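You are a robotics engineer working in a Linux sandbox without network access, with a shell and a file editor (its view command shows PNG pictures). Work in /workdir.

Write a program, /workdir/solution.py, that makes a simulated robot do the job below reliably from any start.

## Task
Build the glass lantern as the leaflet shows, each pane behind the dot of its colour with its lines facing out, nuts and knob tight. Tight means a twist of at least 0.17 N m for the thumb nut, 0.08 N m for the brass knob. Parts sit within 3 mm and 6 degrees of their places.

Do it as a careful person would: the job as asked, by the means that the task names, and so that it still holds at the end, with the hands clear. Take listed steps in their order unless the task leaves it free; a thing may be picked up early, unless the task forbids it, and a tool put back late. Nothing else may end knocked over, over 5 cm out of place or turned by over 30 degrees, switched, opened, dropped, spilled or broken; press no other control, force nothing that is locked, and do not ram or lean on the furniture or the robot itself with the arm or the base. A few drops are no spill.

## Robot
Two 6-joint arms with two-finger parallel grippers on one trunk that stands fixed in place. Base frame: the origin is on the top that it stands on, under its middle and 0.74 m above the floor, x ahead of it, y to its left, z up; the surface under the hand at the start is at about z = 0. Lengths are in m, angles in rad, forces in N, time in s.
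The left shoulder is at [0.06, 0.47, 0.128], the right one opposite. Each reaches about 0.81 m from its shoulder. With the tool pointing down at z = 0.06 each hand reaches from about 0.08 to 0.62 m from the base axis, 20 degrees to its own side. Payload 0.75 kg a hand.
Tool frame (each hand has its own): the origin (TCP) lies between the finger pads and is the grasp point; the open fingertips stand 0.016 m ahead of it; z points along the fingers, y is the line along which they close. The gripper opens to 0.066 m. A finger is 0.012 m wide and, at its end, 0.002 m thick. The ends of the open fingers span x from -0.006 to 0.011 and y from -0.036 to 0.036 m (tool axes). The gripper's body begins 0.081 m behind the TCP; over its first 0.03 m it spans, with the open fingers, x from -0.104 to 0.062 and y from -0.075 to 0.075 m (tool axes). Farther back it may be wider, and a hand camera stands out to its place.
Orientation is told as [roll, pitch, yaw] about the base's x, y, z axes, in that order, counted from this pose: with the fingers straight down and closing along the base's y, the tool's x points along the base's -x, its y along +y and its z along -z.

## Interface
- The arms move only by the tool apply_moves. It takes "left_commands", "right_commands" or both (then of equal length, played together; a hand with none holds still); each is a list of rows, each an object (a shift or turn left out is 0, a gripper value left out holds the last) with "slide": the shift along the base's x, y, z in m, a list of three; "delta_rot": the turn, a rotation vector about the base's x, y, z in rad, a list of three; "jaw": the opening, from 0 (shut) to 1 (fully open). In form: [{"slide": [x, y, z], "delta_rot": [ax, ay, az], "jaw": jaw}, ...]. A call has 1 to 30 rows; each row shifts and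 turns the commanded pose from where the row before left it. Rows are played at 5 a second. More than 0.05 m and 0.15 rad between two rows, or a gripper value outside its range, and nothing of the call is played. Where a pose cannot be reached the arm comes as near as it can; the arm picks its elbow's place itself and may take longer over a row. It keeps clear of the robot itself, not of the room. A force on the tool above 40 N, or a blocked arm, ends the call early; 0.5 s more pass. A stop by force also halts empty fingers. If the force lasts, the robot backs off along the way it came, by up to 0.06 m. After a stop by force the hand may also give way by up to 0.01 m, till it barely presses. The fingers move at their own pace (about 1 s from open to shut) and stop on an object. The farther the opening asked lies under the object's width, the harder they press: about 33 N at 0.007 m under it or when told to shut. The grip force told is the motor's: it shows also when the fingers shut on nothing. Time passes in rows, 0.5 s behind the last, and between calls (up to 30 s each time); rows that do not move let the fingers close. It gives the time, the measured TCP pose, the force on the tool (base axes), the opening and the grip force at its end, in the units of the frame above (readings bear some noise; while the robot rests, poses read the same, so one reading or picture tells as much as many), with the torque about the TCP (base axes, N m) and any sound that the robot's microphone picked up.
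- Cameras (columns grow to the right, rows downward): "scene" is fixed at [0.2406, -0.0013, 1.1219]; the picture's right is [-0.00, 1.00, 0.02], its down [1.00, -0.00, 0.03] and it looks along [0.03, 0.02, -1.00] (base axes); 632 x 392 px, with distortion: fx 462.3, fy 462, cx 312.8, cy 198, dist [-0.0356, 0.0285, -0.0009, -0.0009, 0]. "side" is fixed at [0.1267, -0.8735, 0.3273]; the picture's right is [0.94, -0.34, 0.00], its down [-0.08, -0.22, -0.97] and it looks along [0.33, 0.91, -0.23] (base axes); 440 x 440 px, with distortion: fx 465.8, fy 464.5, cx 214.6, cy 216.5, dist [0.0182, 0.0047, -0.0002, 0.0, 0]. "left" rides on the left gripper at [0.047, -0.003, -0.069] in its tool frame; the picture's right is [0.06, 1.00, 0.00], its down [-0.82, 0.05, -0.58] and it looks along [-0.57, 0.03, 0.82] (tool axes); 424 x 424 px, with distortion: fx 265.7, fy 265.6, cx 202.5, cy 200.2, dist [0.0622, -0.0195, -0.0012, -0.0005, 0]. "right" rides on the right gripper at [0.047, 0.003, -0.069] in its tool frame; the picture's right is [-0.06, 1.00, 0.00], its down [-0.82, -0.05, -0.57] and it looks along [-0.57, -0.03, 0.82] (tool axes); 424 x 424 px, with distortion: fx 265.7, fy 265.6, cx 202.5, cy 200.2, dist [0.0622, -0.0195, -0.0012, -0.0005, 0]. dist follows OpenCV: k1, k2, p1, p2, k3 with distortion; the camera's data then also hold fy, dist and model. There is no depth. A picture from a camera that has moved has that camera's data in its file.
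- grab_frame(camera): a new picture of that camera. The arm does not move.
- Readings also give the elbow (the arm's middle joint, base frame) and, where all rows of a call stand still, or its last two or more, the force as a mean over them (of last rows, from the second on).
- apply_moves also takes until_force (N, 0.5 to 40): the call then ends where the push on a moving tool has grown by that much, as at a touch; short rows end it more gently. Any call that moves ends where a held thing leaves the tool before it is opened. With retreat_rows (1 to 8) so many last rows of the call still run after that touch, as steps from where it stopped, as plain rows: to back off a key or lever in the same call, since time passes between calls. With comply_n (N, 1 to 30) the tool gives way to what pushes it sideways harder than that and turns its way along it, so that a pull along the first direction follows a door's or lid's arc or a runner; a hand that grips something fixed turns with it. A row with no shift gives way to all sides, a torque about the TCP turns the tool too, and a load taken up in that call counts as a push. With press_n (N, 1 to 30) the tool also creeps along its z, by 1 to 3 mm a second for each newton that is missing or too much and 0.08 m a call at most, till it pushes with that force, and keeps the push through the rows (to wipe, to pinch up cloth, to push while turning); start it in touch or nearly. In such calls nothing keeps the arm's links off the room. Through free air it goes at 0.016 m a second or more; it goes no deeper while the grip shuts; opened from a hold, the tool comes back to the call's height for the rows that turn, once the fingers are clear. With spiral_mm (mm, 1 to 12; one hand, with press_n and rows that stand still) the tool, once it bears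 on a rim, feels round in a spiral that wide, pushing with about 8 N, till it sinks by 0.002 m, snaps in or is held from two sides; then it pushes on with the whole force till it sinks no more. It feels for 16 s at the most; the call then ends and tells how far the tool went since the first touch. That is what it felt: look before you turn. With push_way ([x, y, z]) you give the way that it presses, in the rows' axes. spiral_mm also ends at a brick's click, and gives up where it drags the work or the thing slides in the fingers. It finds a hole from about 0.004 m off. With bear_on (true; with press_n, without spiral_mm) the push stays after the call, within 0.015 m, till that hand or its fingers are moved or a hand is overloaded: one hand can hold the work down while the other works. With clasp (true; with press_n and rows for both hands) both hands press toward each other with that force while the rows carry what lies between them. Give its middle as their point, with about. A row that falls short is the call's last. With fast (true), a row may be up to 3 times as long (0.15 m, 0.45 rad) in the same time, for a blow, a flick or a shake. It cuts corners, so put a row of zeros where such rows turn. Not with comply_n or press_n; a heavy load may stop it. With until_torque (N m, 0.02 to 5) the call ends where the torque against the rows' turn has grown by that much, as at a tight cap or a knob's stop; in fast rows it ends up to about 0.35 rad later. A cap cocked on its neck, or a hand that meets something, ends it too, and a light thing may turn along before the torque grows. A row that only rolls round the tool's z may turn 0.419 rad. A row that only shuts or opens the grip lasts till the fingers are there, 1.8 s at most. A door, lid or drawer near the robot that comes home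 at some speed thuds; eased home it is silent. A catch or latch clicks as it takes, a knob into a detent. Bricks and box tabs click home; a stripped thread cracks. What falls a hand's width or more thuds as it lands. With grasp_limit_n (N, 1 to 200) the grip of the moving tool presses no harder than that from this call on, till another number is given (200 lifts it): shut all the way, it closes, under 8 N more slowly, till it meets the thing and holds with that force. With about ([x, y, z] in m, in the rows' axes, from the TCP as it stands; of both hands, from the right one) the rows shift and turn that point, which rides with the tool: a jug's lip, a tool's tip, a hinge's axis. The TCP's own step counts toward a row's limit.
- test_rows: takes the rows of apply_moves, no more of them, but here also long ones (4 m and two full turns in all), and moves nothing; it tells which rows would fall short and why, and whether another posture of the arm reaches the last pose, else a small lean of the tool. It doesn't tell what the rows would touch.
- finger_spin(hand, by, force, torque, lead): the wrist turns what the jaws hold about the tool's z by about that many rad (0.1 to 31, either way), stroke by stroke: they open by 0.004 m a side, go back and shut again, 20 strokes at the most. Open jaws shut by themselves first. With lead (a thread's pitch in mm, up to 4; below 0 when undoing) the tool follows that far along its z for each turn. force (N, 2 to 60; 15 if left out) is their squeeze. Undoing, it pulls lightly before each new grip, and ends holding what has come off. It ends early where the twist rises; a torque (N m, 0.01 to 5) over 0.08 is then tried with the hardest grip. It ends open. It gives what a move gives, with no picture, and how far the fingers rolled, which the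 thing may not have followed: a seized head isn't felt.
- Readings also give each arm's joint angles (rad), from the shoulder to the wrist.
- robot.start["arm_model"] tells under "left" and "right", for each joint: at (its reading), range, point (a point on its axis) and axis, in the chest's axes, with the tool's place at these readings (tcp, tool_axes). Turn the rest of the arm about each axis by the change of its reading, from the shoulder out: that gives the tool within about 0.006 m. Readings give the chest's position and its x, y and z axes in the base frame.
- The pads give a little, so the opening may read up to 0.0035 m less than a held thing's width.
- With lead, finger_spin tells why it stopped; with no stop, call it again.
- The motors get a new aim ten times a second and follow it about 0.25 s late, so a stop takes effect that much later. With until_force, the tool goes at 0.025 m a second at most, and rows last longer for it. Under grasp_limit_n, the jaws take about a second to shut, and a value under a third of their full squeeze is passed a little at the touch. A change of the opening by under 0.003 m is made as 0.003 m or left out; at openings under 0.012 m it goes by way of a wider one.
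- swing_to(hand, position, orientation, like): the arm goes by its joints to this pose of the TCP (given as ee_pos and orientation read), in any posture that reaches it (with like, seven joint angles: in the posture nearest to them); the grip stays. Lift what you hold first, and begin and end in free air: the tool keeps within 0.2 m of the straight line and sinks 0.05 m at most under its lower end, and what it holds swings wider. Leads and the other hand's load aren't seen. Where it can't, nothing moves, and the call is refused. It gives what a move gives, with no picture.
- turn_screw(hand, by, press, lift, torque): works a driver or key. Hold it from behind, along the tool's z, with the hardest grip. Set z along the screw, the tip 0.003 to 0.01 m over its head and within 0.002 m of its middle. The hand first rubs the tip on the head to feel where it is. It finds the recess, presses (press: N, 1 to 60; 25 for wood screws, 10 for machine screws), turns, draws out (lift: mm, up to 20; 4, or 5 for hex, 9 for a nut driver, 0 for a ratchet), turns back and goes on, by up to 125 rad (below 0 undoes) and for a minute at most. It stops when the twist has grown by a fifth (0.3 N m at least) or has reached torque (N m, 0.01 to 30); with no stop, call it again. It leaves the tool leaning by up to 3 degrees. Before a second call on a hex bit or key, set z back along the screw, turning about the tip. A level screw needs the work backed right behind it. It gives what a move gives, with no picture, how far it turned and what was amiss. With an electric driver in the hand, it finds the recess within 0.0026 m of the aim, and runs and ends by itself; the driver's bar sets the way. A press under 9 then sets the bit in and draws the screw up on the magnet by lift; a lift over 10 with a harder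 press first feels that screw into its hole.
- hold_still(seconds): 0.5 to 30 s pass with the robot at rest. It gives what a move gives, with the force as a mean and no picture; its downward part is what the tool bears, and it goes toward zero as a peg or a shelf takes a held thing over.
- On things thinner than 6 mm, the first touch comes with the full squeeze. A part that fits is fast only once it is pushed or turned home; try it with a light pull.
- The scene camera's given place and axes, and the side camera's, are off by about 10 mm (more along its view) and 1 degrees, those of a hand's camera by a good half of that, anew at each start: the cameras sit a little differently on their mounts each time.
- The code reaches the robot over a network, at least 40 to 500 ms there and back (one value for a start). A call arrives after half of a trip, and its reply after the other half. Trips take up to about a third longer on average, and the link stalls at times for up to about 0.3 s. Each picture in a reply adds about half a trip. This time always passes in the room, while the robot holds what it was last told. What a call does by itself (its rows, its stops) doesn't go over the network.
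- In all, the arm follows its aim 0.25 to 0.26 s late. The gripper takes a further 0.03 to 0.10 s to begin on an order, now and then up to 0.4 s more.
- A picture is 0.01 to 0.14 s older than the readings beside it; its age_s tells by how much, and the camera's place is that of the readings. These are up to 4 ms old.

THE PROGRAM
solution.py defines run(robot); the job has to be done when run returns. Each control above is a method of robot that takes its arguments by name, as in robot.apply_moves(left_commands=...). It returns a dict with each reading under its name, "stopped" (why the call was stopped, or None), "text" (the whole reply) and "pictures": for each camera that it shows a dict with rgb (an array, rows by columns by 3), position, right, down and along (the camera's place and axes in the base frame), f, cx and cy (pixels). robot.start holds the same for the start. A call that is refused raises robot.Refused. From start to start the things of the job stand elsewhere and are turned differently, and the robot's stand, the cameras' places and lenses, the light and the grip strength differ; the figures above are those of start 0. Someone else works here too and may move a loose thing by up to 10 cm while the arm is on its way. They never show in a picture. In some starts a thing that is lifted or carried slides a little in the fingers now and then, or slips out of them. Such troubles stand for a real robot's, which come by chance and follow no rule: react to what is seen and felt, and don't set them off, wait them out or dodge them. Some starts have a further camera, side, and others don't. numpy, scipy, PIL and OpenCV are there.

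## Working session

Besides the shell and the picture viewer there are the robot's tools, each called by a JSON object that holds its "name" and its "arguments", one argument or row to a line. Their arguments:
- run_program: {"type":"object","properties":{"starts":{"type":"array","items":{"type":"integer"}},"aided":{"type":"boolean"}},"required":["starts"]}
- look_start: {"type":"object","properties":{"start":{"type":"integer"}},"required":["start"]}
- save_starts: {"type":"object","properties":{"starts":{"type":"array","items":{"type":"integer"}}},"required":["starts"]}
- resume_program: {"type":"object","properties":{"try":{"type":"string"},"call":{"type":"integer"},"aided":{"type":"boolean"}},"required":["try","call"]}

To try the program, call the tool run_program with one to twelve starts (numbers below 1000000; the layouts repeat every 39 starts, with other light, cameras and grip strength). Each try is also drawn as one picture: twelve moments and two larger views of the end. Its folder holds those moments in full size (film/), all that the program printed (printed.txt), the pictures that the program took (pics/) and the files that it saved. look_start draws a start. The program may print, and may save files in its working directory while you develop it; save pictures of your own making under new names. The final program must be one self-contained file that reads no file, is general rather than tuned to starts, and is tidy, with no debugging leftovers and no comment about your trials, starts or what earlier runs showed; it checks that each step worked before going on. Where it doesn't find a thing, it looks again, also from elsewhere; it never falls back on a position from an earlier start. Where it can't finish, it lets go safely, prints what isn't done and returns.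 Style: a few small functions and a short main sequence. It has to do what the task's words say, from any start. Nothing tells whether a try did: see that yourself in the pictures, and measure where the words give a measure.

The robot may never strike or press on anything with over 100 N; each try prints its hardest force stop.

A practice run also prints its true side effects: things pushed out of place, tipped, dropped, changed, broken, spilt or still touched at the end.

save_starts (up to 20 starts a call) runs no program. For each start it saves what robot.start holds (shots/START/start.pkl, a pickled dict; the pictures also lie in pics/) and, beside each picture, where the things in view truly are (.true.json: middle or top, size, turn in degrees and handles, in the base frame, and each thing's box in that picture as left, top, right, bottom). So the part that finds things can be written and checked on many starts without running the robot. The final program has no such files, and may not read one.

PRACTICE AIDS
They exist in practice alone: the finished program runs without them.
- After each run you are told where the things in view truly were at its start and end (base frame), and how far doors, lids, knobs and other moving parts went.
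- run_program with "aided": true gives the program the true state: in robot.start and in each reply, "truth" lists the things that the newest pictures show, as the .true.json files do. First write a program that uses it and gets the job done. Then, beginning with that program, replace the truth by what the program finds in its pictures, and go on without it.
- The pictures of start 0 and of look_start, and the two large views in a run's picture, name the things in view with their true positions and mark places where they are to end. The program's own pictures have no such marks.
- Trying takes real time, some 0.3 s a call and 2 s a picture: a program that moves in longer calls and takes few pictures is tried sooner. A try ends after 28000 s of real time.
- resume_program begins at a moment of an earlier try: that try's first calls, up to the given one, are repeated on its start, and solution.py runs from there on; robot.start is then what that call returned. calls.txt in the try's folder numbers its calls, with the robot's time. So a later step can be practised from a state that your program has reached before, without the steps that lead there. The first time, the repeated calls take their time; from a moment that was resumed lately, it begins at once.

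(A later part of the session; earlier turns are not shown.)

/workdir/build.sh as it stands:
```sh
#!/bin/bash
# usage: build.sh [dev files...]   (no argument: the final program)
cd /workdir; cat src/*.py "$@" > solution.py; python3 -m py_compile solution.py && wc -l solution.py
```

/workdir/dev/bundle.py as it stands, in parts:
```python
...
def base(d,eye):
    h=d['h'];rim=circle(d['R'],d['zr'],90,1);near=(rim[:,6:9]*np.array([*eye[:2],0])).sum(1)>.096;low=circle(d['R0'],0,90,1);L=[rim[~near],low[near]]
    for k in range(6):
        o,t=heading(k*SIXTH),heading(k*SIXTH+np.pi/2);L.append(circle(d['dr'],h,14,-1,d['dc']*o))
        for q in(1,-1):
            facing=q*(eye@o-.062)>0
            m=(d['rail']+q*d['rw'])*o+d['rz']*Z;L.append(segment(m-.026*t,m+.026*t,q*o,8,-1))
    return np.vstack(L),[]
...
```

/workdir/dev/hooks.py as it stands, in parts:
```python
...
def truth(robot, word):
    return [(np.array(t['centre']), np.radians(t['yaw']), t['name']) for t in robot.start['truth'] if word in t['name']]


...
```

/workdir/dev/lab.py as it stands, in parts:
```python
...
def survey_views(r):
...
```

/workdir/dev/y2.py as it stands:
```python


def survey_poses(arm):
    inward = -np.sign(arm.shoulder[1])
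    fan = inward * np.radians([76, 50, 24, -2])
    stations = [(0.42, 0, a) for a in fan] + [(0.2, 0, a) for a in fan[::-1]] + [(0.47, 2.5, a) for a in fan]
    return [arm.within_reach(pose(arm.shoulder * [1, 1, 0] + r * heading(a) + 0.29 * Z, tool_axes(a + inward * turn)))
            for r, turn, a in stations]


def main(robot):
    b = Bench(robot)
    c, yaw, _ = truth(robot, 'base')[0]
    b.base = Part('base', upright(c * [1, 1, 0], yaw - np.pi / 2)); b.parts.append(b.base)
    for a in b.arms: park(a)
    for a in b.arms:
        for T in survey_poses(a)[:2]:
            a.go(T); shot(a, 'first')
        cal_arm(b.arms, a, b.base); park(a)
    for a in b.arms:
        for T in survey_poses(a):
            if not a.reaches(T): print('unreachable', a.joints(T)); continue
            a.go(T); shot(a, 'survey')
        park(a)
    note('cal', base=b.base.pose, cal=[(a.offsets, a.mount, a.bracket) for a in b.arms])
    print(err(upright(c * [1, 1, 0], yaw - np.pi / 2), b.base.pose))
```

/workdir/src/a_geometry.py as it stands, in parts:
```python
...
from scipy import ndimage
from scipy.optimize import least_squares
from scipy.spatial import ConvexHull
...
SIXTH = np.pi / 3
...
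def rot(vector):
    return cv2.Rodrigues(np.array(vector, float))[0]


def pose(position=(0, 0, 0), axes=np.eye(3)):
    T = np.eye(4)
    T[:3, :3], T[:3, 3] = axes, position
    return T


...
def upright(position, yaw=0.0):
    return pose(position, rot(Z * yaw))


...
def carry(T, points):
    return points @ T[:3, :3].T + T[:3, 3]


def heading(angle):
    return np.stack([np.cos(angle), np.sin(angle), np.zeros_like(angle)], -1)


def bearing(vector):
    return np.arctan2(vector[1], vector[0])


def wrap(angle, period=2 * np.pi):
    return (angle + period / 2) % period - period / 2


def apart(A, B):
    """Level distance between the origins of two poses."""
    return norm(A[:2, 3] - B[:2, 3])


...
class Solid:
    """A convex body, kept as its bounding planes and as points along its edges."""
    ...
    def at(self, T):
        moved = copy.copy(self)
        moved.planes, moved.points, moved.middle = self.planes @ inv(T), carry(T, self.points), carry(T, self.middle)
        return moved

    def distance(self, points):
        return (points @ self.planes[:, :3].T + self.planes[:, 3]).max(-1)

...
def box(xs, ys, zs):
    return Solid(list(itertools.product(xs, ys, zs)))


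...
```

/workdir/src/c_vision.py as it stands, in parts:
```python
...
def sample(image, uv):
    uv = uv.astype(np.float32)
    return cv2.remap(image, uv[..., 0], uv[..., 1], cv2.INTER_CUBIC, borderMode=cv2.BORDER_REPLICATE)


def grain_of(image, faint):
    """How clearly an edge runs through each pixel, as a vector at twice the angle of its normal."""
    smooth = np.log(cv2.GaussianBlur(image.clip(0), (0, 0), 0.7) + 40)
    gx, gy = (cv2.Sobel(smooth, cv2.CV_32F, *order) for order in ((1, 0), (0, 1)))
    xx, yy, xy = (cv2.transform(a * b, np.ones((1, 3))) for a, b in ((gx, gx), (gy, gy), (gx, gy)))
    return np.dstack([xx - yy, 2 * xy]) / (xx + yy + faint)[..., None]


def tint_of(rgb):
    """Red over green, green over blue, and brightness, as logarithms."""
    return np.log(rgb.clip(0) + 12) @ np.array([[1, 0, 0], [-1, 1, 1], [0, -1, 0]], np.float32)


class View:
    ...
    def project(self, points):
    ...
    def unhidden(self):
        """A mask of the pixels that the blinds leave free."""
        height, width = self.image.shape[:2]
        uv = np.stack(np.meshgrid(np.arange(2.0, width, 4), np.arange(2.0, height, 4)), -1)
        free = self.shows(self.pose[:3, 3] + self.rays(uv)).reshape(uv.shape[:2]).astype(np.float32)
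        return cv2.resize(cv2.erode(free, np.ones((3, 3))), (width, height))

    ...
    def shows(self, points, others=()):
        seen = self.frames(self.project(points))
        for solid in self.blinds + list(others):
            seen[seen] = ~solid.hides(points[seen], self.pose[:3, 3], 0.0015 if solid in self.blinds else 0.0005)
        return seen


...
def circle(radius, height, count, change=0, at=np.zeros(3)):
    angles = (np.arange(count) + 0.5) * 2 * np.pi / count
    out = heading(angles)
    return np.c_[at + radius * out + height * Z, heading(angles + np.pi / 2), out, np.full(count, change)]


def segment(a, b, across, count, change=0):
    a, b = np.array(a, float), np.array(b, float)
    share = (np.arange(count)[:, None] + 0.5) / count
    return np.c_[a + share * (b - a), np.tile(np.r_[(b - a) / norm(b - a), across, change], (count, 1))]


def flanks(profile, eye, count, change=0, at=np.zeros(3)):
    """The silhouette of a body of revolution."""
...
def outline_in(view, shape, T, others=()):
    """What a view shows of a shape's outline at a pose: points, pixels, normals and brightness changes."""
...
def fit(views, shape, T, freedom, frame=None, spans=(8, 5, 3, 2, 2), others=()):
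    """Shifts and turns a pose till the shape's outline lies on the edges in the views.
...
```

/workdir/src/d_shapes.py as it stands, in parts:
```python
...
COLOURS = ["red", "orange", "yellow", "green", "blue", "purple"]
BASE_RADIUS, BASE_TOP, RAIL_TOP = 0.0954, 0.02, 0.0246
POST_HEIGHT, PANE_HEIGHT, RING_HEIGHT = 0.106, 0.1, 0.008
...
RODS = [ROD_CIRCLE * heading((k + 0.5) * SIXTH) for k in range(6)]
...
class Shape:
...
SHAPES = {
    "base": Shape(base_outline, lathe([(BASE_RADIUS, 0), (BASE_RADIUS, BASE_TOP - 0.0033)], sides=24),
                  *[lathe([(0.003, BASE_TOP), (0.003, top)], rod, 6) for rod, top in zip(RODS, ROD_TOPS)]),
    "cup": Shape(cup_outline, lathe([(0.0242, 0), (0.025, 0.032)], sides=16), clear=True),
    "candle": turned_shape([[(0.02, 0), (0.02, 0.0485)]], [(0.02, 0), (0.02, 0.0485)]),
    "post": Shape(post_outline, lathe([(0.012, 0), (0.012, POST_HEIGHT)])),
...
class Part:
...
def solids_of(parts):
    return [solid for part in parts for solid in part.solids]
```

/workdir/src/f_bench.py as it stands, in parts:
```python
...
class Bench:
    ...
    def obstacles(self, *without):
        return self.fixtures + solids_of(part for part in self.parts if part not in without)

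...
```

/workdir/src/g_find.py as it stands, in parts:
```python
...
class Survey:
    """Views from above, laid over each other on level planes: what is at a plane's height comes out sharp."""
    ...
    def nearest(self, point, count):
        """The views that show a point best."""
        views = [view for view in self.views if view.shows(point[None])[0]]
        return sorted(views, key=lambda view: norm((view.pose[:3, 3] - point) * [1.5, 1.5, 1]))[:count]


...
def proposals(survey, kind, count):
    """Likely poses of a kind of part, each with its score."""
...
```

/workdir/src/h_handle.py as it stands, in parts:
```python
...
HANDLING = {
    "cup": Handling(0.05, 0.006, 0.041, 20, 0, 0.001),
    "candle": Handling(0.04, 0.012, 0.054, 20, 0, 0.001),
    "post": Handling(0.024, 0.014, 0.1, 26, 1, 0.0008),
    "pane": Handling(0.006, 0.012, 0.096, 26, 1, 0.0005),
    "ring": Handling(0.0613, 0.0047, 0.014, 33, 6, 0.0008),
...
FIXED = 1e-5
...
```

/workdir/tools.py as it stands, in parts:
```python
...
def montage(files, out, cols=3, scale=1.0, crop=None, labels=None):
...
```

View /workdir/tmp/m1.png

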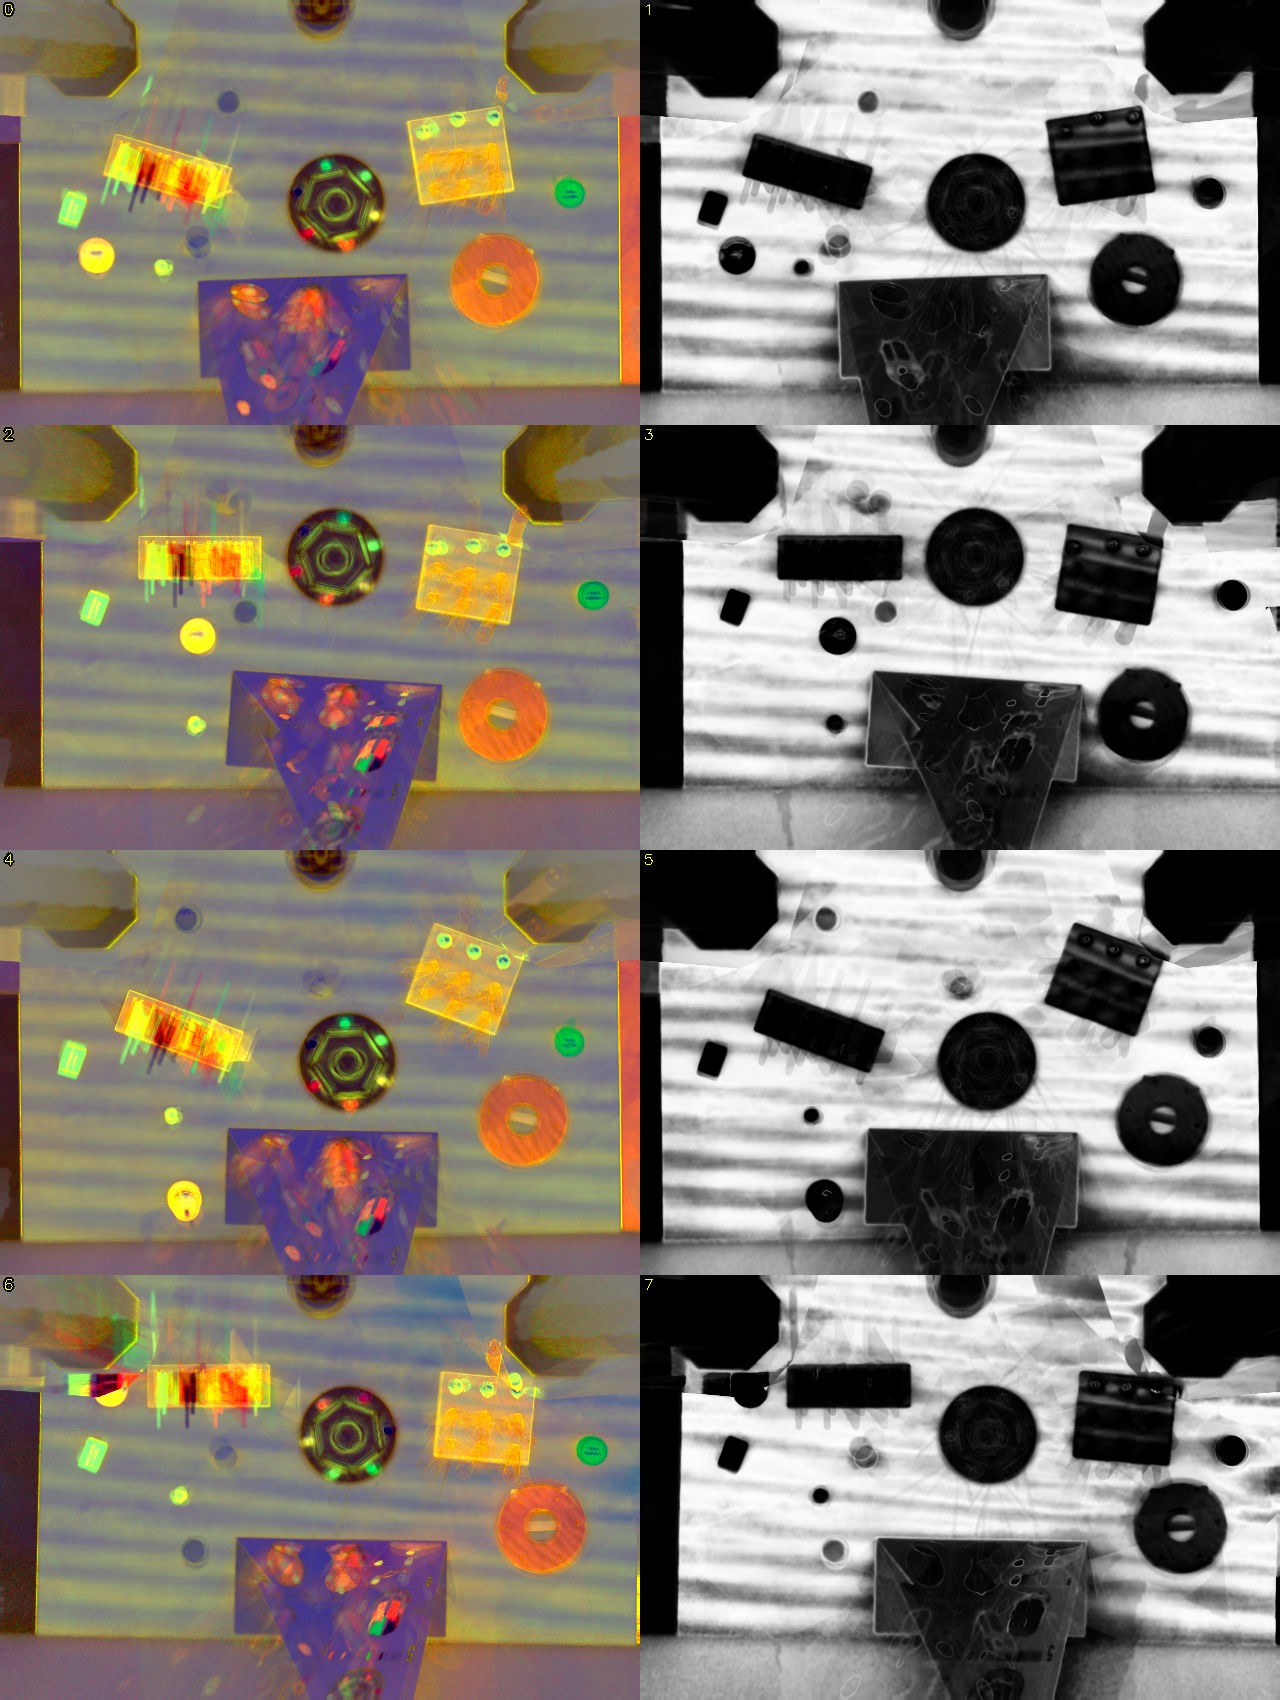

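```bash
cd /workdir && cat > tmp/a.py <<'EOF'
from dev.lab import *
class RR: pass
ims=[];labs=[]
for n in (2,4,10,27):
    r=Run('021_start%d'%n); b,V=survey_views(r); RR.start=r.start
    S=Survey(V['survey']+V['base']);P=[]
    for sc,T in proposals(S,'pane',9):
        T,sh,_=fit(S.nearest(carry(T,.1*Z),4),SHAPES['pane'],T,[.003,.003,.002,1e-5,1e-5,.2],spans=(4,3,2))
        if sh>.48: P.append(Part('pane',T if T[1,1]>0 else T@upright(np.zeros(3),np.pi)))
    P.sort(key=lambda p:p.pose[1,3])
    for p in P:
        for side in (1,-1):
            g=np.stack(np.meshgrid(np.linspace(-.029,.029,58),[side*.003],np.linspace(.1,0,100),indexing='ij'),-1)[:,0].transpose(1,0,2)
            W=carry(p.pose,g);best=(0,None,None)
            for v in S.views:
                e=carry(inv(p.pose),v.pose[:3,3])-.08*Z
                if e[1]*side<.02: continue
                seen=v.shows(W[::4,::4].reshape(-1,3),solids_of([q for q in P if q is not p]))
                q=seen[:len(seen)*4//10].mean()*e[1]*side/norm(e)**2*min(1,e[2]/norm(e)*2)
                if q>best[0]: best=(q,v,seen)
            im=sample(best[1].image,best[1].project(W)) if best[1] else np.zeros((100,58,3))
            ims.append(cv2.resize((255*(im.clip(0,255)/255)**.7).astype(np.uint8)[...,::-1],None,fx=2,fy=2));labs.append('%d %.1f'%(side,best[0]))
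montage(ims,'tmp/m1.png',12,labels=labs)
EOF
./py tmp/a.py
```

```text
(no output)
```

View /workdir/tmp/m1.png

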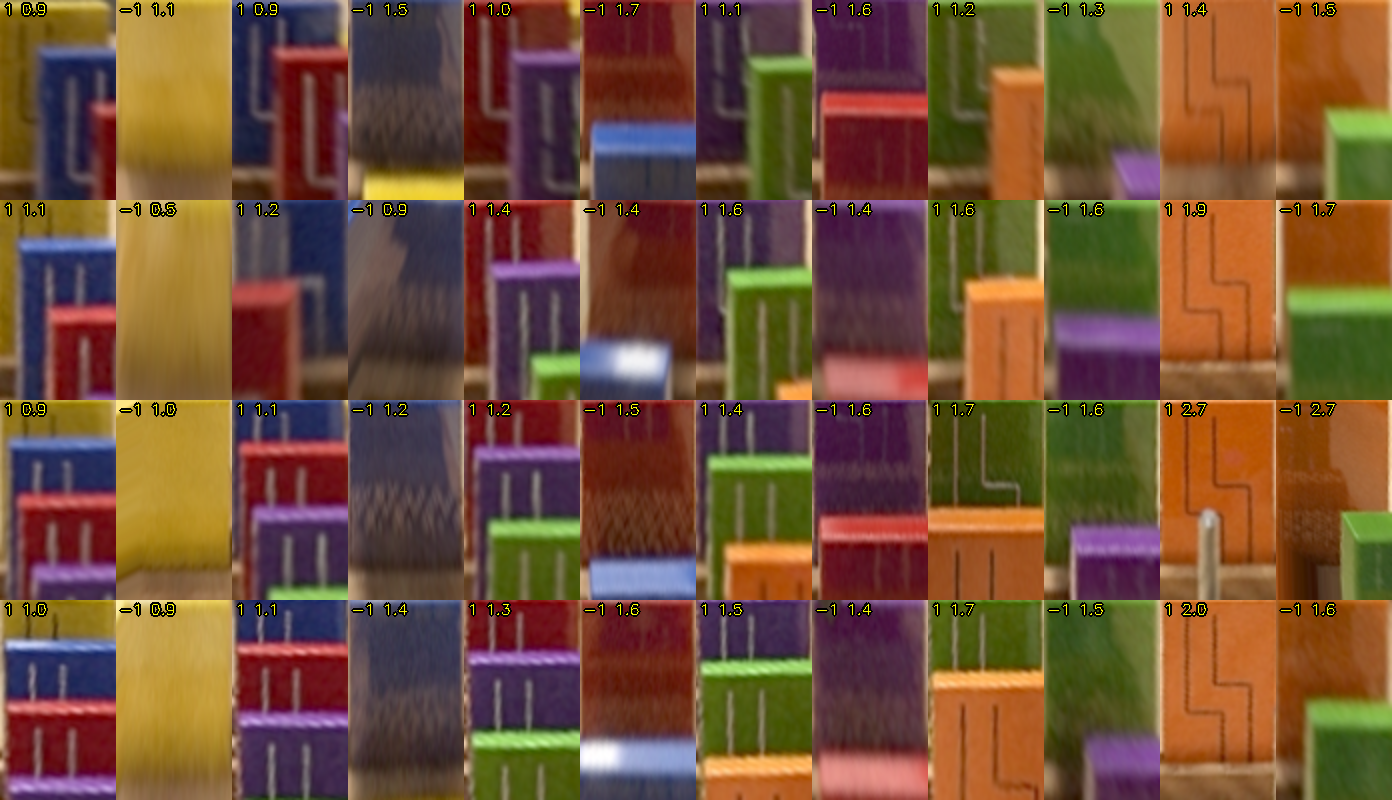

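```bash
cd /workdir && cat > src/g_find.py <<'EOF'


# ---------------------------------------------------------------- finding things

CELL = 0.002
CELLS = np.dstack(np.meshgrid(np.arange(-0.03, 0.82, CELL), np.arange(-0.64, 0.64, CELL), [0.0], indexing="ij"))
Look = collections.namedtuple("Look", "count levels top radius tint share")
LOOKS = {
    "base": Look(1, [0], 0.017, BASE_RADIUS, (-0.12, -0.2, -0.8), 0.6),
    "ring": Look(1, [0.016], RING_HEIGHT, 0.088, (0.15, -0.05, -0.8), 0.4),
    "post": Look(6, [0.014], POST_HEIGHT, 0.012, (0.19, -0.03, -1.15), 0.62),
    "pane": Look(6, [0.012], PANE_HEIGHT, 0.003, None, 0.47),
    "cap": Look(1, [0], 0.0075, 0.034, (0.55, 0.3, -0.6), 0.55),
    "candle": Look(1, [0], 0.0485, 0.02, (-0.13, -0.19, 0.2), 0.5),
    "cup": Look(1, [0], 0.032, 0.0235, (-0.06, -0.09, -0.14), 0.33),
    "nut": Look(3, [0, 0.014], 0.012, 0.0125, (0.05, 0.4, -0.15), 0.55),
    "knob": Look(1, [0], 0.02, 0.0125, (0.09, 0.45, -0.35), 0.55),
}
HUES = {"red": -0.1, "orange": 0.95, "yellow": 1.55, "green": 2.2, "blue": -2.05, "purple": -1.2}
LEAFLET = (0.19, 0.42, 0.21)


def wood_tint(view):
    """The tint of the table top in a view: that of the brighter half of what it shows at table level."""
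    cells = CELLS[20:260:4, 20:-20:4].reshape(-1, 3)
    uv = view.project(cells[view.shows(cells)])
    if len(uv) < 20:
        uv = np.argwhere(view.unhidden[::8, ::8] > 0.9)[:, ::-1] * 8
    tints = tint_of(sample(view.image, uv[None])[0])
    return np.median(tints[tints[:, 2] >= np.median(tints[:, 2])], axis=0)


class Survey:
    """Views from above, laid over each other on level planes: what is at a plane's height comes out sharp."""

    def __init__(self, views):
        self.views, self.layers = views, {}
        for view in views:
            view.wood = wood_tint(view)

    def from_above(self, height):
        """For each view: its picture on the plane, and how well it sees each cell."""
        cells = cv2.resize(CELLS, None, fx=0.2, fy=0.2, interpolation=cv2.INTER_AREA) + height * Z
        for view in self.views:
            ray = view.pose[:3, 3] - cells
            weight = 0.09 * ray[..., 2] ** 4 / norm(ray, axis=2) ** 6
            maps = cv2.resize(np.dstack([view.project(cells), weight]).astype(np.float32), CELLS.shape[1::-1])
            yield view, sample(view.image, maps), maps[..., 2] * sample(view.unhidden, maps).clip(0, 1)

    def layer(self, height):
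        """The mean grain and the mean tint, against the wood's, on a plane."""
        if height not in self.layers:
            total, weights = 0, 0.02
            for view, image, weight in self.from_above(height):
                total = total + np.dstack([grain_of(image, 0.3), tint_of(image) - view.wood]) * weight[..., None]
                weights = weights + weight
            self.layers[height] = np.split(total / weights[..., None], [2], axis=2)
        return self.layers[height]

    def covered(self):
        """The cells where the views agree that something other than the bare table is seen."""
        odd, weights = 0, 0.002
        for view, image, weight in self.from_above(0.004):
            red, green, bright = np.moveaxis(cv2.GaussianBlur(tint_of(image) - view.wood, (0, 0), 1), -1, 0)
            odd = odd + weight * ((abs(red - 0.25 * green) > 0.06) | (abs(green - 0.1) > 0.27) | (bright < -0.8))
            weights = weights + weight
        return odd > 0.6 * weights

    def nearest(self, point, count):
        """The views that show a point best."""
        views = [view for view in self.views if view.shows(point[None])[0]]
        return sorted(views, key=lambda view: norm((view.pose[:3, 3] - point) * [1.5, 1.5, 1]))[:count]

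    def tints(self, points, others=()):
        """The tints of some neighbouring points in each of the nearest views."""
        views = [view for view in self.nearest(points.mean(0), 9) if view.shows(points, others).all()][:5]
        return np.array([tint_of(sample(view.image, view.project(points)[None])[0]) - view.wood for view in views])


def votes(grain, outline, yaws=(0,)):
    """For each cell, how much of a level outline lies on edges when its origin is there, and at which yaw."""
    size, maps = int(norm(outline[:, :2], axis=1).max() / CELL) + 2, []
    for yaw in yaws:
        kernels = np.zeros((2, 2 * size + 1, 2 * size + 1), np.float32)
        points, normals = (outline[:, i:i + 3] @ rot(Z * yaw).T for i in (0, 6))
        for (x, y, _), (nx, ny, _) in zip((points / CELL).round().astype(int) + size, normals):
            kernels[:, x, y] += np.array([ny * ny - nx * nx, 2 * nx * ny]) / len(outline)
        maps.append(sum(cv2.filter2D(grain[..., i].copy(), -1, kernels[i], borderType=cv2.BORDER_CONSTANT) for i in (0, 1)))
    return np.max(maps, axis=0), np.array(yaws)[np.argmax(maps, axis=0)]


def disc_mean(image, radius):
    disc = cv2.getStructuringElement(cv2.MORPH_ELLIPSE, (2 * int(radius / CELL) + 1,) * 2).astype(np.float32)
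    return cv2.filter2D(image, -1, disc / disc.sum())


def peaks(score, count):
    spots = np.argwhere(score == ndimage.maximum_filter(score, 17))
    return [tuple(spot) for spot in spots[np.argsort(-score[tuple(spots.T)])[:count]]]


def proposals(survey, kind, count):
    """Likely poses of a kind of part, the likeliest first, each with its score."""
    look, found = LOOKS[kind], []
    for level in look.levels:
        grain, tint = survey.layer(level + look.top)
        if kind == "pane":
            top = np.vstack([segment(side * Y - 0.028 * X, side * Y + 0.028 * X, Y, 28) for side in (0.003, -0.003)])
            score, yaw = votes(grain, top, np.arange(0, np.pi, np.pi / 30))
            score += 0.4 * norm(disc_mean(tint, 0.002)[..., :2], axis=2).clip(0, 0.7)
        else:
            score, yaw = votes(grain, circle(look.radius, 0, 120))
            score -= norm((disc_mean(tint, 0.8 * look.radius) - look.tint) * [1, 0.7, 0.4], axis=2)
        found += [(score[spot], upright(CELLS[spot] + level * Z, yaw[spot])) for spot in peaks(score, count)]
    return sorted(found, key=lambda pair: -pair[0])[:count]


def has_hole(survey, T, top):
    """Whether the middle of a brass part's top is much darker than the rest of it."""
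    spots = np.vstack([circle(r, top, 8)[:, :3] for r in (0.0007, 0.002, 0.0035, 0.007)])
    brightness = survey.tints(carry(T, spots))[..., 2]
    return np.median(np.median(brightness[:, 24:], axis=1) - brightness[:, :24].min(1)) > 0.55


def examine(survey, kind, T):
    """Fits a part to the nearest views; gives its pose and the share of its outline that they show."""
    look, shape, turns = LOOKS[kind], SHAPES[kind], HANDLING[kind].turns
    views = survey.nearest(carry(T, look.top * Z), 4)
    if not views:
        return T, 0
    yaws = {"post": np.arange(12) * np.pi / 6, "ring": np.arange(20) * SIXTH / 20}.get(kind, [0])
    freedom = [0.003, 0.003, 0.002, FIXED, FIXED, 0.2 if turns else FIXED]
    T = max((fit(views, shape, T @ upright(0 * Z, yaw), freedom, spans=(4, 3, 2)) for yaw in yaws), key=lambda x: x[1])[0]
    if kind in ("nut", "knob") and has_hole(survey, T, look.top) != (kind == "nut"):
        return T, 0
    return T, np.mean([fit([view], shape, T, [0.0015] * 3 + [FIXED] * 3, spans=(3, 2, 2))[1] for view in views])


def find_parts(bench, survey, kind, count, without=()):
    """Up to so many parts of a kind that stand where nothing else is known to be."""
    look, found = LOOKS[kind], []
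    for score, T in proposals(survey, kind, 3 * look.count + 6):
        top = carry(T, look.top * Z)
        if score > -0.05 and all(solid.distance(top) > 0.004 for solid in bench.obstacles(*without)):
            if apart(T, bench.base.pose) > BASE_RADIUS or kind in ("post", "pane"):
                T, share = examine(survey, kind, T)
                found += [(share + score / 2, T)] if share > look.share else []
    parts = []
    for _, T in sorted(found, key=lambda pair: -pair[0]):
        if all(apart(T, part.pose) > 0.02 for part in parts):
            parts.append(Part(kind, T))
    return parts[:count]


def name_colours(tints, names):
    """Gives each of the tints another of the names, by its hue."""
    misfit = [[abs(wrap(bearing(tint) - HUES[name])) ** 2 for name in names] for tint in tints]
    return [names[index] for index in linear_sum_assignment(misfit)[1]]


def lines_on(survey, T, others):
    """How clearly thin upright lines show near the top of the face that looks along a pane's y axis."""
    points = carry(T, np.dstack(np.meshgrid(np.arange(-0.023, 0.0231, 0.001), [0.003], np.arange(0.08, 0.094, 0.002), indexing="ij")).reshape(47, 3, -1).transpose(0, 2, 1))
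    seen = []
    for view in survey.views:
        eye = carry(inv(T), view.pose[:3, 3]) - 0.087 * Z
        if eye[1] > 0.25 * norm(eye) and view.shows(points[::4].reshape(-1, 3), others).all():
            profile = np.log(sample(view.image, view.project(points)).clip(0) + 20).mean((1, 2))
            ridges = np.abs(profile - ndimage.median_filter(profile, 11, mode="nearest"))
            seen.append((eye[1] ** 0.5 / norm(eye) ** 1.5, np.sort(ridges)[-5:].mean()))
    return np.mean([ridge for _, ridge in sorted(seen)[-3:]]) if seen else np.nan


def read_panes(survey, panes, names):
    """Names the panes' colours, and turns each pose so that its y axis leaves the lined face."""
    tops = segment([-0.02, 0, PANE_HEIGHT], [0.02, 0, PANE_HEIGHT], Y, 9)[:, :3]
    tints = [np.median(survey.tints(carry(pane.pose, tops)), axis=(0, 1)) for pane in panes]
    half_turn, leads = upright(0 * Z, np.pi), []
    for pane, colour in zip(panes, name_colours(tints, names)):
        others = solids_of(other for other in panes if other is not pane)
        front, back = (lines_on(survey, T, others) + 0.01 for T in (pane.pose, pane.pose @ half_turn))
        pane.colour = colour
        leads.append(np.nan_to_num(np.log(front / back)).clip(-1, 1) * pane.pose[:3, 1])
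    for pane, lead in zip(panes, leads):
        if (lead + 0.7 * np.mean(leads, axis=0)) @ pane.pose[:3, 1] < 0:
            pane.pose = pane.pose @ half_turn
    return leads


def read_dots(survey, base):
    spot = circle(0.003, BASE_TOP, 6)[:, :3]
    tints = [np.median(survey.tints(carry(base.pose, spot + 0.08 * heading(k * SIXTH))), axis=(0, 1)) for k in range(6)]
    return name_colours(tints, COLOURS)


def rod_lengths(survey, base):
    """For each rod, how clearly it goes on above the height of the short ones."""
    scores = np.zeros(6)
    for view, k in itertools.product(survey.views, range(6)):
        stretch = Shape(lambda eye: flanks([(0.003, 0.134), (0.003, 0.141)], eye, 4, at=RODS[k]))
        _, uv, normal, _ = outline_in(view, stretch, base.pose)
        for (u, v), (nx, ny) in zip(uv.round().astype(int), normal):
            scores[k] += view.grain[v, u] @ [nx * nx - ny * ny, 2 * nx * ny]
    return scores


def find_wall(survey):
    """The wall behind the table: the last long straight edge across it."""
    edge = np.vstack([segment(0.25 * side * Y, 0.52 * side * Y, X, 100) for side in (1, -1)])
    score, yaw = (values[:, len(CELLS[0]) // 2] for values in votes(survey.layer(0)[0], edge, np.arange(-4, 5) * 0.007))
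    row = np.argmax(score * (CELLS[:, 0, 0] > 0.62))
    return box((0, 0.1), (-1, 1), (0, 0.7)).at(upright(CELLS[row, 0, 0] * X, yaw[row]))


def find_leaflet(survey):
    """The leaflet's stand, a tent whose foot is a rectangle of white card."""
    depth, width, height = LEAFLET
    grain, tint = survey.layer(0)
    foot = np.vstack([segment(-width / 2 * Y, width / 2 * Y, X, 200)] + [
        segment(side * Y, side * Y + depth * X, Y, 80) for side in (width / 2, -width / 2)])
    score, yaw = votes(grain, foot, np.arange(-0.3, 0.301, 0.015))
    card = cv2.boxFilter((tint[..., 1] < -0.15) * (tint[..., 2] > -0.6) * 1.0, -1, (int(width / CELL), 40), anchor=(-1, 0))
    spot = peaks(score + 0.5 * card, 1)[0]
    tent = Solid([(x, y, z) for x, z in ((0, 0), (depth, 0), (0.65 * depth, height)) for y in (-width / 2, width / 2)])
    return tent.at(upright(CELLS[spot], yaw[spot]))


def find_clutter(bench, survey):
    """Low prisms over whatever else covers the table: the holders, and things that are no part of the job."""
    mask = survey.covered()
    for solid in bench.fixtures + solids_of(part for part in bench.parts if part.pose[2, 3] < 0.006):
        mask[mask] = solid.distance(CELLS[mask] + solid.points[:, 2].min() * Z + 0.001 * Z) > 0.01
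    mask = cv2.morphologyEx(mask.astype(np.uint8), cv2.MORPH_OPEN, np.ones((7, 7), np.uint8))
    mask[:, np.abs(CELLS[0, :, 1]) > 0.54] = 0
    prisms = []
    for contour in cv2.findContours(mask, cv2.RETR_EXTERNAL, cv2.CHAIN_APPROX_SIMPLE)[0]:
        columns, rows = cv2.approxPolyDP(cv2.convexHull(contour), 1, True)[:, 0].T
        if cv2.contourArea(contour) > 120:
            prisms.append(Solid(np.vstack([CELLS[rows, columns], CELLS[rows, columns] + 0.025 * Z])))
    return prisms
EOF
sed -i 's/^from scipy.optimize import least_squares/from scipy.optimize import least_squares, linear_sum_assignment/' src/a_geometry.py
./build.sh dev/hooks.py dev/common.py dev/y2.py
cat > tmp/a.py <<'EOF'
from dev.lab import *
import time
class RR: pass
ims=[];labs=[]
def px(p): return ((p[...,1::-1]-CELLS[0,0,1::-1])/CELL).round().astype(np.int32)
for n in (1,2,4,10,16,25,27,34):
    r=Run('021_start%d'%n); b,V=survey_views(r); RR.start=r.start;t=time.time()
    S=Survey(V['survey']+V['base']); print('== start',n)
    b.fixtures+=[find_wall(S),find_leaflet(S)]
    print(read_dots(S,b.base),rod_lengths(Survey(V['base']),b.base).round(),'wall',b.fixtures[-2].points[:,0].min().round(3))
    for kind,look in LOOKS.items():
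        if kind=='base': continue
        P=find_parts(b,S,kind,look.count); b.parts+=P
        tr=truth(RR,{'ring':'top ring','candle':'votive'}.get(kind,kind))
        if kind=='pane': leads=read_panes(S,P,COLOURS); print('leads',[round(l[1],2) for l in leads])
        out=[]
        for p in P:
            m=[x for x in tr if norm((x[0]-p.pose[:3,3])[:2])<.016]
            if not tr: out.append('(%d,%d,%d)'%tuple(p.pose[:3,3]*1000))
            elif not m: out.append('FALSE')
            elif kind in('post','pane','ring'): out.append('%d'%np.degrees(wrap(bearing(p.pose[:3,0])-m[0][1]-(np.pi if kind!='ring' else -np.pi/2),SIXTH if kind=='ring' else 2*np.pi))+('' if kind!='pane' or m[0][2].startswith(p.colour) else 'WRONG'))
            else: out.append('ok')
        print(kind,*out,'MISSING' if len(P)<look.count else '',end='; ')
    cl=find_clutter(b,S); print(time.time()-t)
    im=(np.exp(S.layer(0)[1][...,2])*170).clip(0,255).astype(np.uint8);im=np.dstack([im]*3)
    for sol,col in [(x,(0,0,255)) for x in b.fixtures]+[(x,(255,0,0)) for x in cl]+[(x,(0,255,0)) for x in solids_of(b.parts)]:
        cv2.polylines(im,[cv2.convexHull(px(sol.points))],True,col)
    ims.append(im);labs.append(n)
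montage(ims,'tmp/m1.png',2,labels=labs)
EOF
./py tmp/a.py
```

```text
1278 solution.py
== start 1
['red', 'orange', 'yellow', 'green', 'blue', 'purple'] [ -9.  71. -10.  62.   3.  64.] wall 0.74
ring 0 ; post 1 0 3 0 0 1 ; leads [np.float64(0.0), np.float64(1.0), np.float64(0.0), np.float64(1.0), np.float64(1.0), np.float64(1.0)]
pane 0 -1 0 0 -1 0 ; cap (67,-182,0) ; candle ok ; cup ok ; nut (244,229,12) (240,337,14) (247,287,2) ; knob (448,-241,-1) ; 27.397945880889893
== start 2
['red', 'orange', 'yellow', 'green', 'blue', 'purple'] [-10.  70.   8.  56.   2.  70.] wall 0.734
ring 0 ; post 0 -2 -1 0 0 -1 ; leads [np.float64(0.96), np.float64(0.96), np.float64(0.96), np.float64(0.96), np.float64(0.96), np.float64(0.96)]
pane 0 0 0 1 0 0 ; cap (479,-446,0) ; candle ok ; cup ok ; nut (204,277,13) (230,212,13) (202,347,13) ; knob (502,-317,0) ; 26.481046438217163
== start 4
['red', 'orange', 'yellow', 'green', 'blue', 'purple'] [ -9.  58.   3.  59. -16.  61.] wall 0.737
ring 0 ; post 0 0 0 -1 0 0 ; leads [np.float64(0.94), np.float64(0.95), np.float64(0.95), np.float64(-0.0), np.float64(0.95), np.float64(0.95)]
pane 0 1 1 0 1 1 ; cap (454,-162,0) ; candle ok ; cup ok ; nut (166,236,12) (161,296,13) MISSING; knob (560,-202,0) ; 28.271980047225952
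== start 10
['red', 'orange', 'yellow', 'green', 'blue', 'purple'] [-13.  64.   5.  64.   2.  61.] wall 0.691
ring 0 ; post -1 0 0 -2 -1 -2 ; leads [np.float64(1.0), np.float64(1.0), np.float64(1.0), np.float64(1.0), np.float64(0.0), np.float64(1.0)]
pane 0 0 0 0 0 0 ; cap (391,-245,0) ; candle ok ; cup ok ; nut (208,307,13) (213,230,13) (218,366,12) ; knob (563,-252,-1) ; 26.12117290496826
== start 16
['red', 'orange', 'yellow', 'green', 'blue', 'purple'] [ 7. 46. -4. 57. -5. 53.] wall 0.746
ring 0 ; post -3 0 -1 1 0 MISSING; leads [np.float64(0.99), np.float64(1.0), np.float64(1.0), np.float64(1.0), np.float64(0.99), np.float64(1.0)]
pane 0 0 0 0 0 0 ; cap (607,-357,-1) ; candle ok ; cup ok ; nut (226,357,8) (200,239,13) (213,298,12) ; knob (480,-357,-1) ; 24.392722368240356
== start 25
['red', 'orange', 'yellow', 'green', 'blue', 'purple'] [ 6. 66.  3. 53.  4. 67.] wall 0.725
ring 0 ; post 0 2 0 0 1 1 ; leads [np.float64(0.94), np.float64(0.94), np.float64(0.94), np.float64(0.78), np.float64(0.94), np.float64(0.94)]
pane 0 0 0 0 0 0 ; cap (663,-272,0) ; candle ok ; cup ok ; nut (170,309,13) (191,366,12) (149,254,15) ; knob (498,-298,0) ; 24.360995531082153
== start 27
['red', 'orange', 'yellow', 'green', 'blue', 'purple'] [ 7. 56. -7. 46. -0. 46.] wall 0.679
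ring -1 ; post 0 0 0 -1 0 0 ; leads [np.float64(1.0), np.float64(1.0), np.float64(1.0), np.float64(1.0), np.float64(1.0), np.float64(1.0)]
pane -1 -1 0 0 0 0 ; cap (198,-419,0) ; candle ok ; cup FALSE ; nut (190,274,13) (195,333,14) MISSING; knob (410,-280,0) ; 23.560223817825317
== start 34
['red', 'orange', 'yellow', 'green', 'blue', 'purple'] [ 0. 62.  2. 41. -1. 52.] wall 0.745
ring 0 ; post 0 0 0 2 0 1 ; leads [np.float64(1.0), np.float64(1.0), np.float64(1.0), np.float64(1.0), np.float64(1.0), np.float64(1.0)]
pane 0 0 0 0 0 0 ; cap (393,-203,1) ; candle ok ; cup ok ; nut (240,351,13) (239,402,12) (242,282,13) ; knob (584,-217,1) ; 21.96884298324585
```

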